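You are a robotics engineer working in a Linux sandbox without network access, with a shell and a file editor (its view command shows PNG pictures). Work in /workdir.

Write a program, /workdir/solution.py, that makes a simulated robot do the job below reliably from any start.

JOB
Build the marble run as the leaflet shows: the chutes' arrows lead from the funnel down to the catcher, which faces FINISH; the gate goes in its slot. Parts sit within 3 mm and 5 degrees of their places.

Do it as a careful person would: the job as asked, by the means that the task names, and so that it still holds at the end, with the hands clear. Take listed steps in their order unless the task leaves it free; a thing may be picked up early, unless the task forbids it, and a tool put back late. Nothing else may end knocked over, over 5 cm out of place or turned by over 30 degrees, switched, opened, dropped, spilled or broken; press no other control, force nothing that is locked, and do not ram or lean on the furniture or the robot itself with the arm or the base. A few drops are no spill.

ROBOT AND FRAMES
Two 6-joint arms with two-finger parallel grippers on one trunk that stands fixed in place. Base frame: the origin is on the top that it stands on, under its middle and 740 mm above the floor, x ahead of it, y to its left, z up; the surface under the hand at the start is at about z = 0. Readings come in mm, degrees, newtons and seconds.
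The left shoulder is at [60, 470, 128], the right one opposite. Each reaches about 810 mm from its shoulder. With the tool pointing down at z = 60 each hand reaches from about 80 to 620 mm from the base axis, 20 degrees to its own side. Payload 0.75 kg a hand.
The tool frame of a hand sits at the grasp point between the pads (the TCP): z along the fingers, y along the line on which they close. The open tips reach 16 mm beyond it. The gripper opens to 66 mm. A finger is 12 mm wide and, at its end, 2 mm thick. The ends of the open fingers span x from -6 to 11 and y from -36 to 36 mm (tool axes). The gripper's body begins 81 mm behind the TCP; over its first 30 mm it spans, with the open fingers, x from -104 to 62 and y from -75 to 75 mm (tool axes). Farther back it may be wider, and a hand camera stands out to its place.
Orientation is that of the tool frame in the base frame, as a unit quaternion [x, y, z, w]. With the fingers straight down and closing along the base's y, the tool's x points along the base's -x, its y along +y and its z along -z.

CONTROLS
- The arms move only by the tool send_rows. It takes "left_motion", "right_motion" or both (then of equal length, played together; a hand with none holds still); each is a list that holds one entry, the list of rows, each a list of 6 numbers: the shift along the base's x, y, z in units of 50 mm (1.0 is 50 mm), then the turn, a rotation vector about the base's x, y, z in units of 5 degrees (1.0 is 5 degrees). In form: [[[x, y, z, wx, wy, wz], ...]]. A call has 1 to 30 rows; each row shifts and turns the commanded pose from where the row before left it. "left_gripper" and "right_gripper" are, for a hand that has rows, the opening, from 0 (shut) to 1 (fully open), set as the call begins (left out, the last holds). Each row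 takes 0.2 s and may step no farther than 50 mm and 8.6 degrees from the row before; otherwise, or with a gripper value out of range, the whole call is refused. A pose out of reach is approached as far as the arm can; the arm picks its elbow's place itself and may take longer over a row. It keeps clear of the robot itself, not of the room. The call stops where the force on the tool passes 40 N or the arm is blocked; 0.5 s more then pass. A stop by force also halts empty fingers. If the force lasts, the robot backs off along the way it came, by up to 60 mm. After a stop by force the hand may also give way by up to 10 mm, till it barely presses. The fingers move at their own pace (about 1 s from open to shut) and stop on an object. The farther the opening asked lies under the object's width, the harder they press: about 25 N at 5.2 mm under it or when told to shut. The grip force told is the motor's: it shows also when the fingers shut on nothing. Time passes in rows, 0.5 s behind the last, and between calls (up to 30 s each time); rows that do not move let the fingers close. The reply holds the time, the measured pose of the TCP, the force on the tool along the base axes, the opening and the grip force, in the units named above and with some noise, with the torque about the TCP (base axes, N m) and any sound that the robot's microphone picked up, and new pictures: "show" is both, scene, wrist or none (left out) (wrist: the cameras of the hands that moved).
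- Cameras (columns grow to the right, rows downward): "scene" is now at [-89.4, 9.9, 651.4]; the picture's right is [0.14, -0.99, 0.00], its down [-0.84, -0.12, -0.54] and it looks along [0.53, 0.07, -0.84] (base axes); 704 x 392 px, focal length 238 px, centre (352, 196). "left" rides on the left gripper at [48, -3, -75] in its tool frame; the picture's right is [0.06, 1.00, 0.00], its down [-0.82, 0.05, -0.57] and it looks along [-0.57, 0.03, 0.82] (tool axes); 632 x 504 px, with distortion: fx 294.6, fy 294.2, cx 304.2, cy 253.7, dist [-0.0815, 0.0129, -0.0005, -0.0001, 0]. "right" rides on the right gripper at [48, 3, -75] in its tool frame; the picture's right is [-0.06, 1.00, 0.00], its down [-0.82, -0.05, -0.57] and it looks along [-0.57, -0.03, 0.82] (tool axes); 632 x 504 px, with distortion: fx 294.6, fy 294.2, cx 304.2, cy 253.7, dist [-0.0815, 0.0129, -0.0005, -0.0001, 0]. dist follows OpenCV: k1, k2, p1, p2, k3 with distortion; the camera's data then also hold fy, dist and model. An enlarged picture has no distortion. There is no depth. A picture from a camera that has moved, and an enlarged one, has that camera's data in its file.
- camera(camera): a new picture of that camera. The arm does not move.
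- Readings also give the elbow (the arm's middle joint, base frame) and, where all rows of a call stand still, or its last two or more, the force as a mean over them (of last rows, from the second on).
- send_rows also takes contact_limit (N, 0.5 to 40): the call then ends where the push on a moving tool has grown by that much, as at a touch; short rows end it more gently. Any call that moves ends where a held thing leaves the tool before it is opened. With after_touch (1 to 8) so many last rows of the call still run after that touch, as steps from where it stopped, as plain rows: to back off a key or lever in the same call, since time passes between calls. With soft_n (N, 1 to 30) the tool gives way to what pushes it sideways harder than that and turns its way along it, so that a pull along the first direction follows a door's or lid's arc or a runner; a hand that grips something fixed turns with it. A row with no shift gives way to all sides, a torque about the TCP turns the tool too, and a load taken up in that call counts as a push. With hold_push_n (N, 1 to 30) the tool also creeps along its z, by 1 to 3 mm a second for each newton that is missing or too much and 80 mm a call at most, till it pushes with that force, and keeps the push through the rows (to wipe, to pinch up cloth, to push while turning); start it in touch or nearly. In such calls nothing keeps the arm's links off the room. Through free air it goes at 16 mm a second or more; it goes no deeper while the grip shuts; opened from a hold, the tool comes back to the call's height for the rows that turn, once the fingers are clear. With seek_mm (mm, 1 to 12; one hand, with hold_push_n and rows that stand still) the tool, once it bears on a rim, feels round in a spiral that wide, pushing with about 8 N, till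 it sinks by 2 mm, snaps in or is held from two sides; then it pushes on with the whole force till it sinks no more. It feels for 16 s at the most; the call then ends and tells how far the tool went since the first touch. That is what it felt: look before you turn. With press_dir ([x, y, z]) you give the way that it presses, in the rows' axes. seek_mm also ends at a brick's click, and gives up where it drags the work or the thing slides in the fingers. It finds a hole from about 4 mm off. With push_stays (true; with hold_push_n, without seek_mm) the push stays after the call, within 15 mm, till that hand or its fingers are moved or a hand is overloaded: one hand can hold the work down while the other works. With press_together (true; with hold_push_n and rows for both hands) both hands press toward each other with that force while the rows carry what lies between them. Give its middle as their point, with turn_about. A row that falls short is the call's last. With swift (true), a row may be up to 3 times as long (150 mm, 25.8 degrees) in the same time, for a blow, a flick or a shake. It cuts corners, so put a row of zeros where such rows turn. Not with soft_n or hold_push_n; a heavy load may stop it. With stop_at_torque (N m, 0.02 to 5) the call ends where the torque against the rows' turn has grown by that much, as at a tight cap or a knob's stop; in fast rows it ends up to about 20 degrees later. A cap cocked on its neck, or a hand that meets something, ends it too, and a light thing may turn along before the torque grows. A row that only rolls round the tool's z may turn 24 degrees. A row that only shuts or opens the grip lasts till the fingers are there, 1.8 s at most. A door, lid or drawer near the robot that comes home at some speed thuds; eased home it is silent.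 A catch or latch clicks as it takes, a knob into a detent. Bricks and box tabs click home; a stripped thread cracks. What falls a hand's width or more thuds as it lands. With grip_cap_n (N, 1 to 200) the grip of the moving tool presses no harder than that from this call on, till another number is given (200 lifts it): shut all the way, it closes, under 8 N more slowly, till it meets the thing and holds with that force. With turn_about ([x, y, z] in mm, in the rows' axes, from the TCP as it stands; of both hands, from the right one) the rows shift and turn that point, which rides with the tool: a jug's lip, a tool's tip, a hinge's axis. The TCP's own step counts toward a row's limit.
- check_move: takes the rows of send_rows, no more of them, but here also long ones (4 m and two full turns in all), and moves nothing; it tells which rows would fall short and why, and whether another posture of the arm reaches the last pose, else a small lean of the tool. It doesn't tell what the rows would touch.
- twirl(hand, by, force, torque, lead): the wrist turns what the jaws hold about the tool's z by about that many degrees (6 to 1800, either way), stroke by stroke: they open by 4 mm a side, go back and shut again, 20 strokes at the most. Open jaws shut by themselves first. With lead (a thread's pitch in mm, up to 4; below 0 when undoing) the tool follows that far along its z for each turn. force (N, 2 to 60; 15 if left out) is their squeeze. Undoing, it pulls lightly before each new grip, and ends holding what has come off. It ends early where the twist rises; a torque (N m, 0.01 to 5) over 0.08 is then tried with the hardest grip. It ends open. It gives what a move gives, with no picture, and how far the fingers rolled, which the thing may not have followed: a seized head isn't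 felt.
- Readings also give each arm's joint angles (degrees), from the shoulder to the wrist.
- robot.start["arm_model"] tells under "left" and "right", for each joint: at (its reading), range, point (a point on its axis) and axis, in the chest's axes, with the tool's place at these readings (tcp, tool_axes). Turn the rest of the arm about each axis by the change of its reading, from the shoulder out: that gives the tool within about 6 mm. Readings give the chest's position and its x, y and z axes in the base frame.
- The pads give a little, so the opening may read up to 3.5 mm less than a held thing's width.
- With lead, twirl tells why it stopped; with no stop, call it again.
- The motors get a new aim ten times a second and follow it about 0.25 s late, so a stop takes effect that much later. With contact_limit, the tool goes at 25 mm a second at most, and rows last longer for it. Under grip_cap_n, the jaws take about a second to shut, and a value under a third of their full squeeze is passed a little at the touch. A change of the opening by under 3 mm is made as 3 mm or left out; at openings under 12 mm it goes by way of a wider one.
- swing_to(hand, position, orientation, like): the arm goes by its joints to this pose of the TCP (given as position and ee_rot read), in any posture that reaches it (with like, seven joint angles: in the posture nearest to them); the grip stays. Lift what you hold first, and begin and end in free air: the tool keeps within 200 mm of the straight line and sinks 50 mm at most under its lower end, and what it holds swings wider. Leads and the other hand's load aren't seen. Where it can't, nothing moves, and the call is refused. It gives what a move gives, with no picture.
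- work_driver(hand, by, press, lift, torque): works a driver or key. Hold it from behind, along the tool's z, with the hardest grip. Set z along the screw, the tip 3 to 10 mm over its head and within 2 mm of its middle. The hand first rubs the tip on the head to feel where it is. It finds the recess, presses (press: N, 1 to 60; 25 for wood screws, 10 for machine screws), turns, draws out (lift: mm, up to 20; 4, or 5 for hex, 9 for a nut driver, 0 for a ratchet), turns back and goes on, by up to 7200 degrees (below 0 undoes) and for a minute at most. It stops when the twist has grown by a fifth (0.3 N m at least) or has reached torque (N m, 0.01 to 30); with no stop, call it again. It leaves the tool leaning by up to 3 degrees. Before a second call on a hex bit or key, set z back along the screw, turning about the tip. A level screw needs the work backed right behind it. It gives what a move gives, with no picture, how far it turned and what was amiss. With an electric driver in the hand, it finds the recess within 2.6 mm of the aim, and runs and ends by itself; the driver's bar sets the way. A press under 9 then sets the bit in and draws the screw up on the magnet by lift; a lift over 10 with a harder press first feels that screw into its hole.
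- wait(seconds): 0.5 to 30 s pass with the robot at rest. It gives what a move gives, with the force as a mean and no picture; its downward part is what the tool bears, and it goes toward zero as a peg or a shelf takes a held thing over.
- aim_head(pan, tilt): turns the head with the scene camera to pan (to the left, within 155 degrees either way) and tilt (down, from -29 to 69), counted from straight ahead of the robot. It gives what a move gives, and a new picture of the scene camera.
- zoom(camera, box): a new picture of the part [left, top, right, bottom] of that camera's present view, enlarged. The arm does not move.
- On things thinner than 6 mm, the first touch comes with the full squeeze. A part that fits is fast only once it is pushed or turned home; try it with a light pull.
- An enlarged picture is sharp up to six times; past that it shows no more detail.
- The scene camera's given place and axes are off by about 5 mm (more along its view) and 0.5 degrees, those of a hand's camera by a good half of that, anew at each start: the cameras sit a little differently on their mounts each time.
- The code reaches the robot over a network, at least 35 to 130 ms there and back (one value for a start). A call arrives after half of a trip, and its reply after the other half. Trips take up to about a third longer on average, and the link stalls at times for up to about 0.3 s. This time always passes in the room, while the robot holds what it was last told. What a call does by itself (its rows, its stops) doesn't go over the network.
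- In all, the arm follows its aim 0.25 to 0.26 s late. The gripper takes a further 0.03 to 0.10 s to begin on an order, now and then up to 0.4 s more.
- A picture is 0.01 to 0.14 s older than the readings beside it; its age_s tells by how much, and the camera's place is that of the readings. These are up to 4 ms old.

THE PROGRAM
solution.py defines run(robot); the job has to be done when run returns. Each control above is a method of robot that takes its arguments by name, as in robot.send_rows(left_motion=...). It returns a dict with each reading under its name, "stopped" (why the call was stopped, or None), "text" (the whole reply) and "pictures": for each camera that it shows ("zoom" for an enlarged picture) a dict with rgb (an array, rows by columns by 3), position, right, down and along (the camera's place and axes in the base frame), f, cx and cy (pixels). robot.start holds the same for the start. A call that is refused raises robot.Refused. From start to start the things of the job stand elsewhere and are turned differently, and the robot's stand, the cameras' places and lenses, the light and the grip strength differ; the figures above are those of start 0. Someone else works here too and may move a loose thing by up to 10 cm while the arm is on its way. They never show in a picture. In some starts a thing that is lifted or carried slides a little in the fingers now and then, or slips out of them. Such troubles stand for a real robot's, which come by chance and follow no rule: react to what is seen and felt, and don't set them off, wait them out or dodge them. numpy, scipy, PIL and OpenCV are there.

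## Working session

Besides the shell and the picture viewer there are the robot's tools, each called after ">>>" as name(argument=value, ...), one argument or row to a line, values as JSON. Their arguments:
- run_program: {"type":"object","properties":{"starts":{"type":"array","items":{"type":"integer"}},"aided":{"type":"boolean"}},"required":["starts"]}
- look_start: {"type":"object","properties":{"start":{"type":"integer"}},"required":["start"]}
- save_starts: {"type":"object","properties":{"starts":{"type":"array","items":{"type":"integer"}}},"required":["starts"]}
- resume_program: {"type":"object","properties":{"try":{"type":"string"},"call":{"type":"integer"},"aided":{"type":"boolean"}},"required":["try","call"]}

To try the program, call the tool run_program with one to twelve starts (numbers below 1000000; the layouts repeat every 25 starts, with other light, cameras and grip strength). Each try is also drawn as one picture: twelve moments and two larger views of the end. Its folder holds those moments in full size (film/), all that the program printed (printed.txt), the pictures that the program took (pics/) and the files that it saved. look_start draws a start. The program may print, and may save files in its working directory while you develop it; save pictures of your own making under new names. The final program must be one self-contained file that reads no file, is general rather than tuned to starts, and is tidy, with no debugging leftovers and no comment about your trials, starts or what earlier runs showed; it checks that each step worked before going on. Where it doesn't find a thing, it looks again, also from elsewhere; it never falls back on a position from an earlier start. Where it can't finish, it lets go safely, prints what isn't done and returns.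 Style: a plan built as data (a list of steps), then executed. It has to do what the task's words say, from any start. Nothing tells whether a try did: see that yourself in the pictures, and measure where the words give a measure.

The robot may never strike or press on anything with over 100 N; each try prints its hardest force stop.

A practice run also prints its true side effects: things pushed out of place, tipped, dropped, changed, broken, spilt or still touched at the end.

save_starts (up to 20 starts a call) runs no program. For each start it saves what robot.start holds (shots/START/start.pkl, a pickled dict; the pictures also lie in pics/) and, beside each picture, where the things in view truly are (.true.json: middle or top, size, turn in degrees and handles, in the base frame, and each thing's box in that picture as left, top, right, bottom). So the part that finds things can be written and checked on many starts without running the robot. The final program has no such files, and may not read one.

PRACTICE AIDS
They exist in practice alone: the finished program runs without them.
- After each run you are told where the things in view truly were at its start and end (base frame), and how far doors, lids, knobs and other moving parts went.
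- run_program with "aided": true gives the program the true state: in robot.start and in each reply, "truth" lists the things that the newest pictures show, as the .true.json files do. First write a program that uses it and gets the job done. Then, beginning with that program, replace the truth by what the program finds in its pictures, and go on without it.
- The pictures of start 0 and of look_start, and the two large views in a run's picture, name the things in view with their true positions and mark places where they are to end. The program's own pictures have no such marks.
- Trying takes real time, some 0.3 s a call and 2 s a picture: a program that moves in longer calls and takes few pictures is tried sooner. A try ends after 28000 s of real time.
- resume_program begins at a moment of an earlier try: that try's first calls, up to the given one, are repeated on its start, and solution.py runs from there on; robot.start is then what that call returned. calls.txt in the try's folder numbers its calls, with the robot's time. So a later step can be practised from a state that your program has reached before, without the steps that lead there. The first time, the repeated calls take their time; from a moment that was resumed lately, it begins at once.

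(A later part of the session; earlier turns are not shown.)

```bash
cd /workdir && cat src/g_build.py
```

```text
# ---------------------------------------------------------------- the job

@dataclass(frozen=True)
class Step:
    """A part, its storey, and its socket or the sockets that it runs from and to.

    In mm: rise is its height over the storey's floor and entry how deep it goes in; it has to be within play of
    its place before it is lowered, and to end no more than slack above it.
    """
    kind: str
    storey: int
    sockets: str
    rise: float = 0.0
    entry: float = SPIGOT
    play: float = 0.8
    slack: float = 1.7

    def goal(self):
        """The part's pose in the board's frame. What stands on one socket faces FINISH, at the board's -x edge."""
        ends = np.array([SOCKETS[name] for name in self.sockets])
        yaw = heading(ends[-1] - ends[0]) if len(ends) > 1 else 180
        return pose((*ends.mean(0), SOCKET_TOP - SPIGOT + STOREY * self.storey + self.rise), rot("z", yaw))

    def perches(self):
        """Where the part may be left on the marble run: at its place or, if it goes in a slot, lying by it."""
        lying = [pose((x, 0, self.entry + 7), rot("y", tilt)) @ pose((0, 0, -26))
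                 for x in range(-30, 31, 12) for tilt in (90, -90)]
        return [self.goal() @ T for T in [np.eye(4)] + lying * bool(self.rise)]

    def __str__(self):
        return f"{self.kind} on {' to '.join(self.sockets)}, storey {self.storey}"


# Socket A is the one by FINISH, B the one beside it, and C the far one.
PLAN = [
    Step("catcher", 0, "A"), Step("column", 0, "B"), Step("column", 0, "C"),
    Step("blue chute", 1, "CA"), Step("column", 1, "B"),
    Step("red chute", 2, "BC"), Step("column", 2, "A"),
    Step("purple chute", 3, "AB"), Step("column", 3, "C"),
    Step("green chute", 4, "CA"),
    Step("gate", 4, "CA", rise=SLOT_FLOOR, entry=12.0, play=0.5, slack=2.2), Step("funnel", 5, "C"),
]


def supports(step):
    """The steps whose parts this step's part stands on."""
    earlier = [other for other in PLAN[:PLAN.index(step)] if not other.rise]
    return {[other for other in earlier if socket in other.sockets][-1] for socket in step.sockets if step.storey}


class Builder:
    def __init__(self, robot):
        self.robot, self.bench = robot, Bench(make_kinds())
        self.arms = [Arm(robot, side) for side in ("left", "right")]
        self.planner, self.done, self.board_seen = Planner(self.bench, self.arms), {}, None

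    def pending(self):
        return [step for step in PLAN if step not in self.done]

    # ---- getting about

    def travel(self, arm, goal, **options):
        """Take an arm to a posture, with the other arm out of its way."""
        for other in self.arms:
            if other is not arm and other.q[0] * other.park[0] < -200:
                other.follow(self.planner.path(other, other.park * [0, 1, 1, 1, 1, 1]))
        arm.follow(self.planner.path(arm, goal), **options)

    def park(self):
        """Swing both arms out of the scene camera's view."""
        for arm in self.arms:
            if abs(arm.q - arm.park).max() > 4 and self.bench.board is None:
                arm.follow([np.r_[arm.q[0], arm.park[1:5], arm.q[5]], arm.park])
            elif abs(arm.q - arm.park).max() > 4:
                arm.follow(self.planner.path(arm, arm.park))

    # ---- taking stock

    def scene(self, pan, tilt):
        """A sharp picture of the whole view of the scene camera, put together from enlarged tiles."""
        height, width = self.robot.aim_head(pan=pan, tilt=tilt)["pictures"]["scene"]["rgb"].shape[:2]
        w, h = width // 4, height // 4
        tiles = [[self.robot.zoom(camera="scene", box=[i * w, j * h, (i + 1) * w, (j + 1) * h])["pictures"]["zoom"]
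                  for i in range(4)] for j in range(4)]
        view = View({**tiles[0][0], "rgb": np.vstack([np.hstack([tile["rgb"] for tile in row]) for row in tiles])})
        view.balance()
        return view

    def missing(self):
        """How many parts of each kind are neither built in nor known to lie somewhere."""
        names = [step.kind for step in self.pending()]
        counts = {name: names.count(name) - len(self.bench.loose(name)) for name in self.bench.kinds}
        return {name: count for name, count in counts.items() if count > 0}

    def find_missing(self, view, doubted=()):
        for name, count in self.missing().items():
            places = [self.bench.board @ T for step in self.pending() for T in step.perches()
                      if step.kind == name and self.done and supports(step) <= set(self.done)]
            self.bench.find(view, self.bench.kinds[name], count, places, doubted)

    def check_built(self, view):
        """Strike out the steps whose parts are seen to be gone."""
        for step in reversed(PLAN):
            part = self.done.get(step)
            if part and not any(step in supports(other) for other in self.done):
                fit = sight(view, part.kind, [(part.T, (2, 2, 2, 1, 1, 2))], self.bench.others(part))
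                if fit.count > 40 and fit.match < 0.35:
                    self.bench.parts.remove(self.done.pop(step))

    def survey(self):
        """Take stock anew with the scene camera. Parts that it cannot see are taken to be where they last were."""
        bench = self.bench
        self.park()
        for pan, tilt in ((0, 60), (-15, 52), (15, 66)):
            bench.view = self.scene(pan, tilt)
            if bench.find_board(bench.view):
                break
        else:
            raise Trouble("the board is not to be seen")
        if bench.leaflet is None:
            bench.find_surroundings(bench.view)
        before, bench.parts = bench.loose(), list(self.done.values())
        self.check_built(bench.view)
        self.find_missing(bench.view, bench.vacated)
        for part in before:
            if part.kind.name in self.missing() and part.apart_from(bench.parts):
                bench.parts.append(part)
        bench.find_clutter(bench.view)

    def look_about(self):
        """Search with the hands' cameras, where a part was last and where the scene camera does not see."""
        bench = self.bench
        lost = [part.middle for part in bench.vacated if part.kind.name in self.missing()][-1:]
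        places = bench.unseen_places()
        places = places[np.argsort(np.linalg.norm(places - (lost or [bench.board[:3, 3]])[0], axis=1))]
        places, looks = np.vstack([*[(*p[:2], PLATE + 12) for p in lost], places]), 0
        while self.missing() and len(places) and looks < 20:
            target, places = places[0], places[1:]
            options = [(arm, q) for arm in self.arms for q in self.planner.viewpoints(arm, target, 6)[:1]]
            if options:
                arm, q = min(options, key=lambda option: awkwardness(option[1]))
                self.travel(arm, q, opening=66, show="wrist")
                view, looks = arm.look(), looks + 1
                self.find_missing(view)
                central = np.linalg.norm(view.pixels(places) - view.centre, axis=1) < 0.7 * view.f[0]
                places = places[~(central & view.sees(places, bench.fixtures() + bench.others()))]

    def calibrate(self, arm):
        """Learn, from sights of the board and of the fingers, where the hand truly is for given readings."""
        bench, spread = self.bench, np.array([22, 22, 8, 3, 3, 3])
        for q in self.planner.varied_viewpoints(arm, bench.board[:3, 3] + (PLATE + 1) * UP, 7):
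            self.travel(arm, q, opening=66, show="wrist")
            view = arm.look()
            if not arm.sights:
                view.balance()
                arm.gain = view.gain
            fit = Fit(bench.board)
            for shrink in (1, 0.5, 0.25):
                if fit.match < 0.8:
                    closer = locate(view, bench.board_shape, fit.T, shrink * spread / (1 + len(arm.sights)), bench.others())
                    fit = max(fit, closer, key=lambda f: f.match)
            if fit.match > 0.6:
                arm.learn_errors(view, bench.board, fit)
        if len(arm.sights) < 4:
            raise Trouble(f"the {arm.side} camera does not find the board")
        for opening, spread in ((66, 3), (36, 1.5)):
            if opening < 66:
                arm.set_fingers(opening, show="wrist")
            view = arm.look()
            view.blockers = []
            fit = locate(view, make_fingers(round(arm.gap, 1)), arm.tool, spread * np.array([1, 1, 1, 0.1, 0.1, 0.1]))
            if fit.match > 0.6:
                arm.adopt(arm.errors, inv(fit.T) @ view.T)

    # ---- close looks

    def sight_loose(self, view, part, T, first):
        """The pose of a loose part near T, or None. It also settles which way a chute's arrow points."""
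        spreads = [loosely(T, 5, 1.5, 0.5, 3), loosely(T, 8, 4, 4, 8)] if first else [loosely(T, 1.5, 1.5, 0.5, 1.5)]
        ways = [T, T @ pose(R=rot("z", 180))] if "chute" in part.kind.name else [T]
        fits = [sight(view.near, part.kind, [(way, spread) for spread in spreads], self.bench.others(part))
                for way in ways]
        fit = fits[-1] if fits[-1].match > fits[0].match + 0.02 else fits[0]
        return fit.T if fit.match > 0.5 else None

    def sight_held(self, arm, view):
        """See how the part sits in the fingers now."""
        if not arm.holds():
            raise Trouble(f"the {arm.held.kind.name} is not in the fingers")
        square, last = arm.tool @ arm.grip.squared(arm.hold), arm.tool @ arm.hold
        R = np.square(arm.hold[:3, :3].T)
        guesses = [(T, np.sqrt(np.r_[R @ np.square(shift), R @ np.square(turn)])) for T, shift, turn in (
            (square, (1, 0.4, 1), (0.5, 1.5, 0.5)), (last, (2, 1, 2), (3, 3, 3)),
            (shifted(square, -8 * UP), (6, 1, 6), (3, 8, 3)), (shifted(last, -12 * UP), (9, 2, 9), (8, 16, 8)))]
        fit = sight(view.near, arm.held.kind, guesses)
        if fit.match < 0.5:
            raise Trouble(f"the {arm.held.kind.name} sits askew in the fingers")
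        arm.hold = inv(arm.tool) @ fit.T
        return fit.T

    def sight_place(self, view, move, step, T):
        """The place for a move's part, which is now at pose T, as this view and the last ones show the marble run."""
        bench, part, below = self.bench, move.part, [self.done[other] for other in supports(step)]
        blockers = [(part.kind.shape, T)] + [(other.kind.shape, other.T) for other in bench.loose() if other is not part]
        for spread in np.outer((1, 3), (1.5, 1.5, 1.5, 0.3, 0.3, 0.3)):
            fit = locate(view, bench.structure(), self.board_seen, spread, blockers)
            if fit.match > 0.6 or fit.count < 15:
                if below:
                    fit = refine(view.near, bench.structure(below), fit.T, fit.T, (0.5, 0.5, 0.3, 0.1, 0.1, 0.2),
                                 bench.others(part, *below) + blockers[:1], (2, 2) if view.near is view else (4, 3, 2))
                self.board_seen = fit.T
                return fit.T @ inv(bench.board) @ move.put.T
        raise Trouble("the marble run is not as it was")

    # ---- handling

    def take(self, move):
        """Pick a part up; tells False where it lies otherwise than the move was planned for."""
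        arm, part, grip, T, skew = move.arm, move.part, move.grip, move.take.T, move.take.skew
        self.travel(arm, move.take.hover, opening=skew.opening(grip), show="wrist")
        for turn in itertools.count():
            view = arm.look(part)
            T = self.sight_loose(view, part, T, first=not turn)
            if T is None:
                self.bench.forget(part)
                if turn or not self.bench.find(view, part.kind, 1):
                    raise Trouble(f"the {part.kind.name} is not where it was")
                return False
            part.T, tool = T, skew.tool(T, grip)
            if np.linalg.norm(difference(T, move.take.T)) > (25 if turn else 14):
                if turn:
                    arm.rise(HOVER)
                return False
            if turn and np.linalg.norm(difference(arm.tool, tool)[:3]) < 1.8 + 0.4 * turn:
                break
            if turn == 8:
                raise Trouble(f"the {arm.side} hand does not get to the {part.kind.name}")
            heights = (0,) if turn else (HOVER - 12, 0)
            arm.reach(*[shifted(tool, height * UP) for height in heights], pace=12, show="wrist")
        arm.set_fingers(0)
        arm.held, arm.grip, arm.hold = part, grip, grip.squared(inv(arm.tool) @ T)
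        arm.rise(HOVER - 6)
        if not arm.holds():
            raise Trouble(f"the {part.kind.name} is not in the fingers")
        return True

    def let_go(self, arm, **options):
        arm.held.T, arm.held = arm.tool @ arm.hold, None
        arm.set_fingers(arm.grip.opening)
        arm.rise(HOVER - 6, **options)

    def has_room(self, arm, tool):
        q = arm.joints_for(tool)
        return q is not None and self.planner.crowding(arm, q, arm.gap, self.bench.obstacles(without=arm.held)) < np.inf

    def set_down(self, arm, stance):
        """Put the held part on the top: as planned or, where it has slid too far for that, as it hangs."""
        self.travel(arm, stance.hover, show="wrist")
        try:
            self.sight_held(arm, arm.look())
        except Trouble:
            if not arm.holds():
                raise
        tool = stance.T @ inv(arm.hold)
        if not self.has_room(arm, tool):
            tool = arm.tool_at(stance.q)
            tool = shifted(tool, UP * max(-moved(tool @ arm.hold, arm.held.kind.shape.corners())[:, 2].min(), 2))
        arm.reach(shifted(tool, 14 * UP), pace=12)
        arm.press(shifted(tool, -3 * UP))
        self.let_go(arm)

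    def line_up(self, move, step, aside):
        """Bring the held part just over its place, or so far aside of it; returns the tool's pose to seat it."""
        arm, kind = move.arm, move.part.kind
        for turn in range(9):
            view = arm.look()
            T = self.sight_held(arm, view)
            place = self.sight_place(view, move, step, T) @ pose((aside, 0, 0))
            tool, miss = place @ inv(arm.hold), moved(T, kind.feet) - moved(place, kind.feet)
            if np.linalg.norm(miss[:, :2], axis=1).max() < step.play + 0.1 * turn and miss[:, 2].max() < step.entry + 9:
                break
            if not self.has_room(arm, tool):
                raise Trouble(f"the {kind.name} has slid too far in the fingers")
            heights = (step.entry + 18, step.entry + 5) if miss[:, 2].min() > step.entry + 22 else (step.entry + 4.5,)
            arm.reach(*[shifted(tool, height * UP) for height in heights], pace=10, show="wrist")
        return tool

    def press_home(self, move, step, tool):
        """Lower the held part into its place, harder if it sticks on the way, and tell whether it got there."""
        arm, feet = move.arm, move.part.kind.feet
        for heights in ((step.entry - 3, -5), (-14,)):
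            arm.press(*[shifted(tool, height * UP) for height in heights], show="wrist")
            view = arm.look()
            T = self.sight_held(arm, view)
            place = self.sight_place(view, move, step, T)
            miss, tool = moved(T, feet) - moved(place, feet), place @ inv(arm.hold)
            if np.linalg.norm(miss[:, :2], axis=1).max() > 3.5 or miss[:, 2].min() > step.entry - 2:
                break
            if miss[:, 2].max() < step.slack:
                return True
        arm.reach(shifted(arm.tool, (step.entry + 8) * UP), pace=8, show="wrist")
        return False

    def seat(self, move, step):
        """Put the held part in its place, let go, and see that it stays there."""
        arm, part, self.board_seen = move.arm, move.part, self.bench.board
        self.travel(arm, move.put.hover, show="wrist")
        if not any(self.press_home(move, step, self.line_up(move, step, aside)) for aside in (0, 1.2, -1.2, 2.4, -2.4)):
            raise Trouble(f"the {step.kind} does not go in")
        self.let_go(arm, show="wrist")
        view = arm.look(part)
        place = self.sight_place(view, move, step, part.T)
        guesses = [(place, (0.7, 0.7, 1.5, 1, 1, 1)), (place, (3, 3, 4, 5, 5, 5))]
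        fit = sight(view.near, part.kind, guesses, self.bench.others(part))
        if fit.match < 0.5:
            self.bench.parts.remove(part)
            raise Trouble(f"the {step.kind} has not stayed in its place")
        off = untwist(inv(place) @ fit.T)
        if np.linalg.norm(off[:2]) < 2.2 and off[2] < step.slack + 0.5 and np.linalg.norm(off[3:]) < 4:
            part.T, part.seated, self.done[step] = move.put.T, True, part
        else:
            part.T = fit.T

    # ---- carrying the plan out

    def next_move(self, step):
        """The move that best furthers a step: of its part, or else of a part that is in the way."""
        bench = self.bench
        parts = bench.loose(step.kind)
        goals = [bench.board @ other.goal() for other in self.pending() if other.kind == step.kind]

        def strain(part, T):
            shoulder = min((arm.shoulder for arm in self.arms), key=lambda p: np.linalg.norm(p - part.middle))
            return np.linalg.norm((T[:3, 3] - shoulder)[:2]) ** 3

        def total_strain(part):
            rest = [other for other in parts if other is not part]
            return min(sum(map(strain, (part, *order), goals)) for order in itertools.permutations(rest))

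        best = None
        for part in sorted(parts, key=lambda part: (not bench.over_board(part.middle, 10), total_strain(part))):
            move = self.planner.move(part, goals[0])
            if move and (best is None or move.cost < best.cost - 5):
                best = move
            if best and (best.cost < 6 or bench.over_board(best.part.middle, 10)):
                break
        near = [other for other in bench.loose() if other not in parts and (bench.over_board(other.middle, 10) or any(
            np.linalg.norm(other.middle - part.middle) < other.kind.radius + part.kind.radius + 30 for part in parts))]
        for other in near:
            best = best or self.planner.aside(other)
        if best is None:
            raise Trouble(f"there is no {step.kind} within reach")
        return best

    def advance(self, step):
        """Make one move towards a step."""
        move = self.next_move(step)
        stance = move.take
        try:
            if self.take(move):
                stance = move.put
                if move.final:
                    self.seat(move, step)
                else:
                    self.set_down(move.arm, move.put)
        except Trouble:
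            self.planner.failures.append((move.arm, stance.T @ move.grip.T))
            raise

    def free_hands(self):
        """Set down what is still held, and draw the hands up from wherever they were stopped."""
        for arm in self.arms:
            if arm.held and not arm.holds():
                arm.held.T = arm.tool @ arm.hold
                self.bench.parts.remove(arm.held)
                self.bench.vacated.append(Part(arm.held.kind, shifted(arm.held.T, 100 * UP)))
                arm.held = None
            if arm.tool[2, 3] < 260 and abs(arm.q[1:5] - arm.park[1:5]).max() > 4:
                arm.rise(30)
            if arm.held:
                move = self.planner.aside(arm.held, {(arm, arm.grip): Stance(arm.tool @ arm.hold, arm.q, arm.q, 0)})
                if move is None:
                    raise Trouble(f"there is no room to set the {arm.held.kind.name} down")
                self.set_down(arm, move.put)

    def take_stock(self):
        """Get to know where everything is, and where the hands truly are."""
        self.free_hands()
        self.survey()
        for arm in self.arms:
            if len(arm.sights) < 4:
                self.calibrate(arm)
        self.bench.base = pose(np.mean([arm.base[:3, 3] for arm in self.arms], axis=0))
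        self.look_about()
        self.bench.vacated = []

    def build(self):
        """Work through the plan, and take stock at the start, after each trouble and at the end."""
        troubles, sure = 0, False
        for _ in range(5 * len(PLAN)):
            try:
                if not sure or not self.pending():
                    self.take_stock()
                    sure = True
                if not self.pending():
                    return
                self.advance(self.pending()[0])
            except Trouble as trouble:
                print("Trouble:", trouble)
                troubles, sure = troubles + 1, False
                if troubles > 10:
                    return

    def finish(self):
        """Leave the hands empty and clear."""
        for _ in range(3):
            try:
                self.free_hands()
                return self.park()
            except Trouble as trouble:
                print("Trouble:", trouble)


def run(robot):
    builder = Builder(robot)
    builder.build()
    builder.finish()
    for step in builder.pending():
        print("Not done:", step)
    if not builder.pending():
        print("The marble run is built.")
```

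```bash
cd /workdir && cat src/e_arm.py src/c_vision.py
```

```text
# ---------------------------------------------------------------- an arm

class Trouble(Exception):
    """Something did not go as planned."""


class Overload(Trouble):
    """A move was stopped by the force on the hand."""


FRICTION = np.array([0.12, 0.78, 0.4, 0.1, 0.18, 0.18])
ERROR_SPREAD = np.r_[2, 1, 1, 2.5, 2.5, 2.5, 4, 4, 4, 0.3, 0.3, 0.3, 10, 10, 2, 0.3, 0.3]


def give(q):
    """By how much the aim has to lead the joints at angles q: for their sag, and for their friction."""
    elbow, wrist, T = chain(np.zeros(3), np.r_[0, q[1:]])
    levers = np.diff([0, elbow[0], wrist[0], T[0, 3]]) / 100
    sag = np.array([0, 0.96 - levers @ [0.365, 0.465, 0.1], -0.56, 0, 0.08 - 0.14 * levers[2], 0])
    return sag, FRICTION + [0, 0.17 * levers[0], 0, 0, 0, 0]


class Arm:
    """One arm. Joint angles are those of the readings; tool and camera poses are true ones, in the world.

    The joints are soft and stick, so the aim leads them; a Kalman filter keeps track of the aim and of the sag.
    The readings are off by joint offsets and by the mounts, which sights of the board give.
    """

    def __init__(self, robot, side):
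        self.robot, self.side = robot, side
        self.shoulder = np.array(robot.start["arm_model"][side]["point"][1]) + robot.start["chest position"]
        self.park = np.array([np.sign(self.shoulder[1]) * 60, -30, 100, 0, 100, 0])
        self.read(robot.start)
        self.mount = inv(self.told) @ View(robot.start["pictures"][side]).told
        self.sights, self.gain, self.picture = [], np.ones(3), None
        self.held = self.grip = self.hold = None
        self.keep_out, self.caution = make_keep_out(), 0.0
        self.adopt(np.zeros(17), self.mount)
        self.lose_aim(shifted(self.told, 8 * UP))

    def read(self, reply):
        self.told = pose(reply[self.side + "_position"], Rotation.from_quat(reply[self.side + "_ee_rot"]).as_matrix())
        self.q = solve_joints(self.shoulder, self.told)
        if self.q is None:
            mirror = -np.sign(self.shoulder[1])
            self.q = np.delete(reply[self.side + "_joint angles"], 2) * [mirror, 1, 1, mirror, 1, mirror]
        self.gap = reply[self.side + "_finger_gap"]
        self.force = np.array(reply.get(self.side + "_mean force", reply[self.side + "_contact_force"]))

    def lose_aim(self, likeliest_aim):
        self.aim, self.lead, self.sag = likeliest_aim, np.zeros(6), np.zeros(6)
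        self.doubt = np.diag(np.square([4, 4, 8, 1, 1, 0.7, 0.05, 0.3, 0.2, 0.1, 0.15, 0.1]))

    def adopt(self, errors, lens):
        """errors: of the joints (6), the camera's mount (6) and the base (5); lens: the camera in the tool frame."""
        self.errors, self.lens = errors, lens
        self.base, self.flange = twist(np.r_[errors[12:], 0]), self.mount @ twist(errors[6:12]) @ inv(lens)
        self.from_world, self.from_tool = inv(self.base), inv(self.flange)

    def tool_at(self, q):
        return self.base @ chain(self.shoulder, q + self.errors[:6])[2] @ self.flange

    @property
    def tool(self):
        return self.tool_at(self.q)

    def joints_for(self, T, margin=0.0):
        q = solve_joints(self.shoulder, self.from_world @ T @ self.from_tool)
        if q is None:
            return None
        q -= self.errors[:6]
        return q if (JOINT_LOW + margin < q).all() and (q < JOINT_HIGH - margin).all() else None

    def balls(self, q, gap):
        """The fingers, and the hand's body with the forearm, as balls in the world."""
        elbow, wrist, _ = chain(self.shoulder, q)
        forearm = [(*(wrist + t * (elbow - wrist)), 38) for t in (0.2, 0.4, 0.6)]
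        fingers, body = (placed(self.tool_at(q), balls) for balls in hand_balls(round(gap)))
        return fingers, np.vstack([body, forearm])

    def leeway(self, q, gap):
        """How far the hand is from where the robot does not let it go."""
        balls = placed(chain(self.shoulder, q)[2], np.vstack(hand_balls(round(gap))))
        return self.keep_out.clearance(balls) - self.caution

    def look(self, part=None):
        """The view of the hand's camera, with a close-up of the given or the held part where that is small."""
        if self.picture is None:
            self.send([], show="wrist")
        view = View(self.picture, self.gain)
        view.T = self.tool @ self.lens
        view.blockers = [(make_fingers(round(self.gap + 4 * bool(self.held))), self.tool)]
        part = Part(self.held.kind, self.tool @ self.hold) if self.held else part
        if part and part.kind.radius < 25:
            corner = np.clip(view.pixels(part.middle[None])[0] - view.size / 4, 0, view.size / 2).astype(int)
            box = np.r_[corner, corner + view.size // 2].tolist()
            view.near = View(self.robot.zoom(camera=self.side, box=box)["pictures"]["zoom"], self.gain)
            view.near.T, view.near.blockers = view.T @ inv(view.told) @ view.near.told, view.blockers
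        return view

    def learn_errors(self, view, believed, fit):
        """Take in one more sight: a thing that stands at the believed pose was fitted in the view."""
        information = np.linalg.inv(np.linalg.inv(fit.information + 1e-4 * np.eye(6)) + np.diag([0.2] * 3 + [0.01] * 3))
        values, vectors = np.linalg.eigh(information)
        sight = self.q, inv(view.T) @ fit.T, inv(believed), (vectors * np.sqrt(values)).T
        self.sights = self.sights[:8] + self.sights[8:][-15:] + [sight]

        def residuals(e):
            base, mount = twist(np.r_[e[12:], 0]), self.mount @ twist(e[6:12])
            return np.concatenate([W @ untwist(back @ base @ chain(self.shoulder, q + e[:6])[2] @ mount @ seen)
                                   for q, seen, back, W in self.sights] + [e / ERROR_SPREAD])

        self.adopt(least_squares(residuals, self.errors, loss="soft_l1", f_scale=2, max_nfev=10).x, self.lens)

    def aim_for(self, q, lead):
        return chain(self.shoulder, q + give(q)[0] + self.sag + lead)[2]

    def learn_sag(self, start, ways):
        """Update the aim and the sag from where the joints rest that were last sent the given ways."""
        aimed = solve_joints(self.shoulder, self.aim)
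        nudged = [solve_joints(self.shoulder, stepped(self.aim, 0.01 * e)) for e in np.eye(6)]
        if any(q is None for q in [aimed, *nudged]):
            return
        sag, friction = give(self.q)
        surprise = aimed - self.q - sag - self.sag - ways * friction
        used = (ways != 0) & ((abs(self.q - start) > 0.08) | (ways * surprise > 0.12))
        self.doubt[6:, 6:] += np.diag(0.015 * FRICTION)
        H = np.c_[-(np.array(nudged) - aimed).T / 0.01, np.eye(6)][used]
        gain = self.doubt @ H.T @ np.linalg.inv(H @ self.doubt @ H.T + 0.15**2 * np.eye(len(H)))
        change = gain @ surprise[used]
        self.doubt -= gain @ H @ self.doubt
        self.aim, self.sag = stepped(self.aim, change[:6]), self.sag + change[6:]
        aimed = solve_joints(self.shoulder, self.aim)
        if aimed is not None:
            self.lead = aimed - self.q - sag - self.sag

    def send(self, aims, rest=1, opening=None, show="none"):
        """Play the aims as rows, and then so many rows of rest."""
        rows = []
        for aim in aims:
            d = difference(aim, self.aim)
            n = int(max(np.linalg.norm(d[:3]) / 49, np.linalg.norm(d[3:]) / 8.4)) + 1
            rows += [(d / n / [50, 50, 50, 5, 5, 5]).tolist()] * n
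            self.aim = aim
        rows += [[0.0] * 6] * rest
        options = {} if opening is None else {self.side + "_gripper": float(np.clip(opening / 66, 0, 1))}
        while rows:
            options[self.side + "_motion"], rows = [rows[:30]], rows[30:]
            try:
                reply = self.robot.send_rows(show="none" if rows else show, **options)
                self.read(reply)
                self.picture = reply["pictures"].get(self.side)
                why = reply["stopped"] or next((reply[key] for key in reply if "out of reach" in key), None)
            except self.robot.Refused as refusal:
                why = str(refusal)
            if why:
                self.lose_aim(shifted(self.told, 4 * UP))
                self.caution += 4 * ("robot's body" in why)
                raise (Overload if "force" in why else Trouble)(f"the {self.side} arm was stopped: {why}")

    def follow(self, path, pace=44.0, free=True, **options):
        """Go through the joint waypoints, at most pace mm a row, and ease into the last."""
        start, here, ways, lead, aims = self.q, self.q, np.zeros(6), self.lead, []
        for k, goal in enumerate(path):
            length = max(abs(goal - here) @ [8, 8, 7, 0, 0, 0] / 1.4, abs(goal - here).max() * 5, 1e-3)
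            marks = list(np.linspace(0, 1, int(length / pace) + 2)[1:])
            if k == len(path) - 1:
                marks[-1:-1] = [1 - left / length for left in (14, 4, 1) if 1.5 * left < length * marks[0]]
            moving = abs(goal - here) > 0.03
            ways = np.where(moving, np.sign(goal - here), ways)
            lead = np.where(moving, ways * give(goal)[1], lead)
            aims += [self.aim_for(here + t * (goal - here), lead) for t in marks]
            here = goal
        self.lead = lead
        self.send(aims, **options)
        if free:
            if np.linalg.norm((self.tool_at(here) - self.tool)[:3, 3]) > 17 + 3 * np.sqrt(self.doubt[:3, :3].trace()):
                self.relax()
                self.lose_aim(self.aim)
                raise Trouble(f"the {self.side} arm is held up")
            self.learn_sag(start, ways)

    def relax(self, **options):
        self.lead = np.zeros(6)
        self.send([self.aim_for(self.q, self.lead)], **options)

    def reach(self, *poses, **options):
        """Go through tool poses that lie close together."""
        path = [self.joints_for(T) for T in poses]
        if any(q is None for q in path) or abs(np.diff([self.q] + path, axis=0)).max() > 60:
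            raise Trouble(f"the {self.side} hand cannot get there")
        self.follow(path, **options)

    def rise(self, height, **options):
        """Go straight up, as far as the arm can."""
        for share in (1, 0.7, 0.4):
            if self.joints_for(shifted(self.tool, share * height * UP)) is not None:
                return self.reach(shifted(self.tool, share * height * UP), pace=14, **options)

    def press(self, *poses, **options):
        """Go slowly through poses of which the last lies beyond a touch, and then stop pressing."""
        with suppress(Overload):
            self.reach(*poses, pace=4, free=False)
        self.relax(**options)

    def set_fingers(self, opening, **options):
        self.send([], rest=3, opening=opening, **options)
        if opening > 0 and abs(self.gap - opening) > 3:
            self.send([], rest=5, opening=opening, **options)

    def holds(self):
        """Whether the fingers' gap allows that they hold the part; a pinched wall is too thin to tell by it."""
        return self.held is not None and self.gap > 0.6 * self.grip.width - 2.5
# ---------------------------------------------------------------- pictures and model fitting

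HUES = {"red": (350, 17), "yellow": (42, 64), "green": (115, 160), "teal": (162, 198), "blue": (212, 248),
        "purple": (252, 295)}
WOOD = np.array([200.0, 166.0, 122.0])


def grown(mask, pixels):
    return cv2.dilate(mask.astype(np.uint8), np.ones((2 * int(pixels) + 1,) * 2, np.uint8)) > 0


def opened(mask, pixels):
    return cv2.morphologyEx(mask.astype(np.uint8), cv2.MORPH_OPEN, np.ones((pixels, pixels), np.uint8)) > 0


def distances(mask):
    return cv2.convertScaleAbs(np.minimum(cv2.distanceTransform((~mask).astype(np.uint8), cv2.DIST_L2, 3), 64), alpha=4)


class View:
    """A picture with its camera's pose T in the world, its white balance, and maybe an enlarged part of it (near)."""

    def __init__(self, picture, gain=np.ones(3)):
        self.rgb, self.gain = np.asarray(picture["rgb"]), gain
        u, _, vt = np.linalg.svd(np.array([picture[k] for k in ("right", "down", "along")]).T)
        self.told = self.T = pose(picture["position"], u @ vt)
        self.f = np.array([picture["f"], picture.get("fy", picture["f"])])
        self.centre = np.array([picture["cx"], picture["cy"]]) - 0.5
        self.dist = np.array(picture.get("dist", np.zeros(5)), float)
        self.blockers, self.cache, self.near = [], {}, self

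    @property
    def size(self):
        return np.array(self.rgb.shape[1::-1])

    @property
    def image(self):
        if "image" not in self.cache:
            self.cache["image"] = cv2.GaussianBlur(16 * np.sqrt(self.rgb.astype(np.float32) + 8), (0, 0), 0.7)
        return self.cache["image"]

    def around(self, P, margin):
        """The part of the picture that shows the points P and what is within margin of them."""
        offsets = margin * np.array(list(itertools.product((-1, 1), repeat=3)))
        uv = self.pixels((np.reshape(P, (-1, 1, 3)) + offsets).reshape(-1, 3))
        low = np.clip(uv.min(0), 0, self.size - 16).astype(int)
        high = np.clip(uv.max(0), low + 16, self.size).astype(int)
        part = copy.copy(self)
        part.rgb, part.centre, part.cache = self.rgb[low[1]:high[1], low[0]:high[0]], self.centre - low, {}
        return part

    def balance(self):
        """Set the white balance by the wooden top."""
        rgb = self.rgb[::4, ::4].reshape(-1, 3).astype(float) + 1
        r, g, b = rgb.T
        wood = (r > 70) & (r < 250) & (g < 0.96 * r) & (g > 0.68 * r) & (b < 0.9 * g) & (b > 0.5 * g)
        if wood.mean() > 0.05:
            gain = WOOD / WOOD[1] / np.median(rgb[wood] / g[wood, None], axis=0)
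            self.gain, self.cache = gain, {}

    def pixels(self, P):
        x, y, z = moved(inv(self.T), P).T
        x, y = x / np.maximum(z, 1), y / np.maximum(z, 1)
        k1, k2, p1, p2, k3 = self.dist
        r = np.minimum(x * x + y * y, 3)
        g = 1 + r * (k1 + r * (k2 + r * k3))
        uv = np.c_[x * g + 2 * p1 * x * y + p2 * (r + 2 * x * x), y * g + p1 * (r + 2 * y * y) + 2 * p2 * x * y]
        return np.clip(uv * self.f + self.centre, -9999, 9999)

    def on_level(self, uv, z):
        """Where the rays through pixels uv meet the level z."""
        xy = ((np.reshape(uv, (-1, 1, 2)) - self.centre) / self.f).astype(float)
        rays = np.c_[cv2.undistortPoints(xy, np.eye(3), self.dist)[:, 0], np.ones(len(xy))] @ self.T[:3, :3].T
        return self.T[:3, 3] + rays * (z - self.T[2, 3]) / np.minimum(rays[:, 2:], -1e-3)

    def scale(self, p):
        """Pixels per mm at point p."""
        return self.f[0] / max(moved(inv(self.T), p)[2], 1)

    def sees(self, P, blockers=()):
        uv = self.pixels(P)
        seen = (uv > 3).all(1) & (uv < self.size - 4).all(1)
        for shape, T in [*self.blockers, *blockers]:
            seen[seen] = ~shape.hides(moved(inv(T), P[seen]), moved(inv(T), self.T[:3, 3]), 1.0)
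        return seen

    def mask(self, colour):
        if "hsv" not in self.cache:
            balanced = cv2.GaussianBlur(self.rgb, (0, 0), 0.8) * self.gain.astype(np.float32)
            self.cache["hsv"] = cv2.cvtColor(balanced, cv2.COLOR_RGB2HSV, dst=balanced).transpose(2, 0, 1)
        hue, saturation, value = self.cache["hsv"]
        if colour == "white":
            return (saturation < 0.2) & (value > 85)
        if colour == "grey":
            return (saturation < 0.45) & (value < 170) & ~self.mask("wood")
        if colour == "wood":
            return (hue > 17) & (hue < 44) & (saturation > 0.22) & (saturation < 0.66) & (value > 45)
        low, high = HUES[colour]
        least = {"red": 0.55, "yellow": 0.56, "blue": 0.5}.get(colour, 0.35)
        return ((hue - low) % 360 < (high - low) % 360) & (saturation > least) & (value > 25)

    def silhouette(self, shape, T, within=np.inf):
        """The pixels of those of the shape's pieces whose middles are within that distance of the camera."""
        inside = np.zeros(self.rgb.shape[:2], np.uint8)
        for _, corners, centre, _ in shape.pieces:
            if np.linalg.norm(moved(T, centre) - self.T[:3, 3]) < within:
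                cv2.fillConvexPoly(inside, cv2.convexHull(np.rint(self.pixels(moved(T, corners))).astype(np.int32)), 1)
        return inside > 0

    def distance_to(self, colour):
        """Each pixel's distance to the colour, in quarter pixels."""
        if colour not in self.cache:
            self.cache[colour] = distances(self.mask(colour))
        return self.cache[colour]

    def edge_distances(self):
        """For eight directions, each pixel's distance to the nearest edge that runs that way, in quarter pixels."""
        if "edges" not in self.cache:
            gx, gy = np.zeros((2, *self.rgb.shape[:2]), np.float32)
            for channel in range(3):
                image = cv2.GaussianBlur(self.image[..., channel], (0, 0), 0.7)
                dx, dy = cv2.Sobel(image, -1, 1, 0), cv2.Sobel(image, -1, 0, 1)
                stronger = dx * dx + dy * dy > gx * gx + gy * gy
                gx, gy = np.where(stronger, dx, gx), np.where(stronger, dy, gy)
            edges = cv2.Canny((4 * gx).astype(np.int16), (4 * gy).astype(np.int16), 45, 90, L2gradient=True) > 0
            way = np.arctan2(gy, gx) * 8 / np.pi
            self.cache["edges"] = np.array([distances(edges & (abs((way - k + 4) % 8 - 4) < 1.1)) for k in range(8)])
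        return self.cache["edges"]

    def nearest_edges(self, uv, normals, reach):
        """Offset along the normals to the likeliest edge, and its strength."""
        s = np.arange(-reach - 1, reach + 1.25, 0.5)
        profile = 0
        for aside in (-1.5, 0, 1.5):
            at = ((uv + aside * normals[:, ::-1] * [1, -1])[:, None] + s[:, None] * normals[:, None]).astype(np.float32)
            profile = profile + cv2.remap(self.image, at[..., 0], at[..., 1], cv2.INTER_CUBIC,
                                          borderMode=cv2.BORDER_REPLICATE) / 3
        slope, s = np.linalg.norm(profile[:, 2:] - profile[:, :-2], axis=2), s[2:-2]
        before, here, after = slope[:, :-2], slope[:, 1:-1], slope[:, 2:]
        merit = np.where((here >= before) & (here > after), np.sqrt(here) * np.exp(-(s / reach) ** 2), 0)
        best = np.arange(len(uv)), merit.argmax(1)
        bend = np.minimum(before[best] - 2 * here[best] + after[best], -1e-6)
        offset = s[best[1]] + np.clip(0.25 * (before[best] - after[best]) / bend, -0.5, 0.5)
        return offset, here[best] * (merit[best] > 0)


@dataclass
class Fit:
    T: np.ndarray
    match: float = 0.0
    count: int = 0
    information: np.ndarray = None


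def outline(view, shape, T, blockers=()):
    """The edge points of a shape at pose T that the camera sees, with their directions, in the shape's frame."""
    P, D = shape.visible_edges(moved(inv(T), view.T[:3, 3]))
    seen = view.sees(moved(T, P), blockers)
    return P[seen], D[seen]


def linearised(view, T, P, D):
    """Pixels and edge normals of the points, and how the pixels change with a small move of the shape."""
    uv = view.pixels(moved(T, P))
    along = view.pixels(moved(T, P + 0.2 * D)) - uv
    normals = along[:, ::-1] * [-1, 1] / (np.linalg.norm(along, axis=1, keepdims=True) + 1e-9)
    steps = [view.pixels(moved(T, P + 0.01 * e)) for e in np.eye(3)]
    steps += [view.pixels(moved(T, P + np.radians(0.01) * np.cross(e, P))) for e in np.eye(3)]
    return uv, normals, (np.stack(steps, 2) - uv[..., None]) / 0.01


def refine(view, shape, T, guess, spread, blockers=(), reaches=(4, 3, 2, 2)):
    """Pull the shape's edges onto the picture's; the pose is held to guess within spread."""
    prior = 1 / np.square(spread)
    for turn, reach in enumerate(reaches):
        if turn % 2 == 0:
            P, D = outline(view, shape, T, blockers)
        if len(P) < 12:
            return Fit(T)
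        uv, normals, J = linearised(view, T, P, D)
        J = np.einsum("nij,ni->nj", J, normals)
        offset, strength = view.nearest_edges(uv, normals, reach)
        away, step = untwist(inv(guess) @ T), np.zeros(6)
        for tolerance in np.geomspace(0.7 * reach, 0.8, 5):
            weight = 0.5 * np.clip((strength - 1.5) / 5, 0, 1) / (1 + ((offset - J @ step) / tolerance) ** 2) ** 2
            information = (J.T * weight) @ J
            step = np.linalg.solve(information + np.diag(prior), (J.T * weight) @ offset - prior * away)
        T = T @ twist(step)
    matched = np.clip(strength - 1.5, 0, 1) * np.exp(-((offset - J @ step) / 1.1) ** 4)
    return Fit(T, matched.mean(), len(P), information)


def sparse_outline(view, T, P, D, count):
    """Some of the outline's points: them, their pixels, their edge directions (0 to 7) and their pixels' motion."""
    chosen = np.linspace(0, len(P) - 1, min(len(P), count)).astype(int)
    uv, normals, J = linearised(view, T, P[chosen], D[chosen])
    return P[chosen], uv, np.round(np.arctan2(normals[:, 1], normals[:, 0]) * 8 / np.pi).astype(int) % 8, J


def merits(view, uv, ways, tolerance, colour):
    """How near each of several outlines runs to edges of the right direction and to the colour."""
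    u, v = np.clip(np.rint(uv), 0, view.size - 1).astype(int).transpose(2, 0, 1)
    merit = np.maximum(1 - view.edge_distances()[ways, v, u] / (4 * tolerance), 0)
    if colour:
        merit = (merit + 0.4) / 1.4 * np.maximum(1 - view.distance_to(colour)[v, u] / (8 * tolerance + 16), 0.1)
    return np.where(((uv >= 0) & (uv < view.size)).all(2), merit, 0.3).mean(1)


def likeliest(view, shape, T, spread, blockers, keep=3, tries=1500):
    """Of many poses within spread of T, those whose outline lies best on edges."""
    P, D = outline(view, shape, T, blockers)
    if len(P) < 12:
        return []
    _, uv, ways, J = sparse_outline(view, T, P, D, 140)
    J, spread, rng = J.reshape(-1, 6).T, np.array(spread, float), np.random.default_rng(0)
    tolerance = np.clip(0.35 * np.sqrt(np.mean(np.square(J.T * spread)) * 6), 2.5, 16)
    X = np.vstack([np.zeros(6), rng.normal(size=(tries, 6)) * spread])
    for shrink in (0.4, 0.2, 0.1, 0.05, None):
        merit = merits(view, uv + (X @ J).reshape(len(X), -1, 2), ways, tolerance, shape.colour)
        order, best = np.argsort(0.002 * np.square(X / spread).sum(1) - merit)[:200], []
        while len(order) and len(best) < (8 if shrink else keep):
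            best.append(order[0])
            order = order[np.sqrt(np.square((X[order] - X[order[0]]) @ J).mean(1)) > 0.5 * tolerance]
        if shrink:
            X = np.vstack([X[best], np.repeat(X[best], 70, 0) + rng.normal(size=(70 * len(best), 6)) * spread * shrink])
            tolerance = max(0.65 * tolerance, 2.5)
    return [T @ twist(X[k]) for k in best]


def colour_test(view, shape, guess, blockers, expected):
    """A function that tells, from 0 to 1, how well the shape's colour fills its silhouette at a pose and ends there.

    White is all about, so it counts for less; what is not expected near guess needs more of its colour.
    """
    middle = moved(guess, shape.corners().mean(0))
    distance, scale, mask = np.linalg.norm(middle - view.T[:3, 3]), view.scale(middle), view.mask(shape.colour)
    covered = alike = np.zeros(mask.shape, bool)
    for other, T in [*view.blockers, *blockers]:
        covered = covered | view.silhouette(other, T, distance)
        if other.colour in (shape.colour, None):
            alike = alike | view.silhouette(other, T)
    covered, alike = grown(covered, 1), grown(alike, 2)
    enough, fine = (0.2, 0.0 if expected else 0.6) if shape.colour == "white" else (0.6, 1.5)

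    def test(T):
        silhouette = view.silhouette(shape, T)
        inside = silhouette & ~covered
        band = grown(silhouette, 4 * scale + 2) & ~grown(silhouette, 0.3 * scale + 1) & ~covered & ~alike
        fill, spill = ((mask & area).sum() / (area.sum() + 1) for area in (inside, band))
        return min(fill / enough * (3 if expected else 1), 1) * max(1 - fine * spill, 0)

    return test


def locate(view, shape, guess, spread, blockers=(), expected=True):
    """The best fit of a shape that lies within about spread (in its own frame) of guess."""
    starts = [guess] + likeliest(view, shape, guess, spread, blockers)
    fits = [refine(view, shape, T, guess, spread, blockers) for T in starts]
    if shape.colour:
        test = colour_test(view, shape, guess, blockers, expected)
        for fit in fits:
            fit.match *= test(fit.T) * (fit.count >= 25)
    most = max(max(fit.count for fit in fits), 1)
    return max(fits, key=lambda fit: fit.match * (fit.count / most) ** 0.5)


def search(view, shape, seeds, turns, colour, step, keep):
    """Try the shape, posed by each of turns, at each of the seed points: the best poses that differ."""
    seeds = np.unique(np.c_[np.round(seeds[:, :2] / step) * step, seeds[:, 2]], axis=0)
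    if not len(seeds):
        return []
    width = 0.2 * np.linalg.norm(seeds.mean(0) - view.T[:3, 3])
    cells, found = np.floor((seeds - seeds.min(0)) / [width, width, 1]), []
    hull = np.vstack([moved(turn, shape.corners()) for turn in turns])
    hull = hull[ConvexHull(hull).vertices]
    radius = np.linalg.norm(hull, axis=1).max()
    for cell in np.unique(cells, axis=0):
        here = seeds[(cells == cell).all(1)]
        middle = here.mean(0)
        local = view.around(middle + hull, abs(here - middle).max() + 10)
        for turn in turns:
            T = shifted(turn, middle)
            P, _, ways, _ = sparse_outline(local, T, *shape.visible_edges(moved(inv(T), view.T[:3, 3])), 90)
            uv = local.pixels((moved(turn, P) + here[:, None]).reshape(-1, 3)).reshape(len(here), -1, 2)
            merit = merits(local, uv, ways, max(1.3 * step * view.scale(middle), 3), colour)
            for _ in range(keep if len(turns) == 1 else 1):
                best = here[merit.argmax()]
                found.append((merit.max(), shifted(turn, best)))
                merit[np.linalg.norm(here - best, axis=1) < radius] = 0
    poses = []
    for merit, T in sorted(found, key=lambda f: -f[0]):
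        if len(poses) < keep and merit > 0.25 and all(np.linalg.norm(difference(T, other)) > 16 for other in poses):
            poses.append(T)
    return poses
```

```bash
cd /workdir && cp -r src bak/src_4 && Z=220 C=3 S=440 python3 show.py 141 192 195 207 224 && cat show.py
```

```text
"""show.py START n1 n2 ... : hand pictures of those calls with the fits drawn; env Z=zoom box half size"""
import sys,os,glob,json,pickle,numpy as np,cv2
from PIL import Image
def open_run(start):
    run=sorted(glob.glob(f'runs/*_start{start}'))[-1] if not os.path.isdir(str(start)) else start
    D=pickle.load(open(run+'/log.pkl','rb'));files={}
    for key,ns in D['pics'].items():
        ps=sorted((p for p in glob.glob(run+f'/pics/*_{key}.png') if not p.split('/')[-1].startswith('000')),key=lambda p:int(p.split('/')[-1].split('_')[0]))
        if len(ps)!=len(ns): print('mismatch',key,len(ps),len(ns))
        files.update(zip(ns,ps))
    return run,D,files
def one(n):
    p=files[n];j=json.load(open(p.replace('.png','.json')));im=np.array(Image.open(p).convert('RGB'))
    Z=int(os.environ.get('Z',0));k=int(os.environ.get('S',400))/(2*Z) if Z else 0.8
    fs=[f for f in D['fits'] if f['n']==n]
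    g=float(os.environ.get('G',.8))
    im=cv2.resize((255*(im/255.)**g).astype(np.uint8),None,fx=k,fy=k,interpolation=cv2.INTER_CUBIC)
    c=np.array([j['cx'],j['cy']])-.5;mid=c
    best={}
    for f in fs:
        if f['match']>=best.get(f['colour'],dict(match=-1))['match']: best[f['colour']]=f
    for f in best.values():
        if f['colour'] and len(f['uv']): mid=(f['uv'].min(0)+f['uv'].max(0))/2+c
        if not os.environ.get('RAW'):
            for q in f['uv']+c: cv2.circle(im,tuple(int(x) for x in np.round((q+.5)*k-.5)),1,(255,0,255) if f['colour'] else (0,255,255),-1)
    if Z: im=cv2.getRectSubPix(im,(int(2*Z*k),)*2,tuple(map(float,mid*k)))
    cv2.putText(im,str(n)+' '+' '.join(f"{f['match']:.2f}" for f in best.values()),(5,18),0,.6,(255,255,255),2);return im
if __name__=='__main__':
    run,D,files=open_run(sys.argv[1])
    ims=[one(int(a)) for a in sys.argv[2:]];cols=min(len(ims),int(os.environ.get('C',3)))
    h=max(i.shape[0] for i in ims);w=max(i.shape[1] for i in ims);M=np.zeros((h*((len(ims)+cols-1)//cols),w*cols,3),np.uint8)
    for k,i in enumerate(ims): M[k//cols*h:k//cols*h+i.shape[0],k%cols*w:k%cols*w+i.shape[1]]=i
    Image.fromarray(M).save('pics/m1.png')
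```

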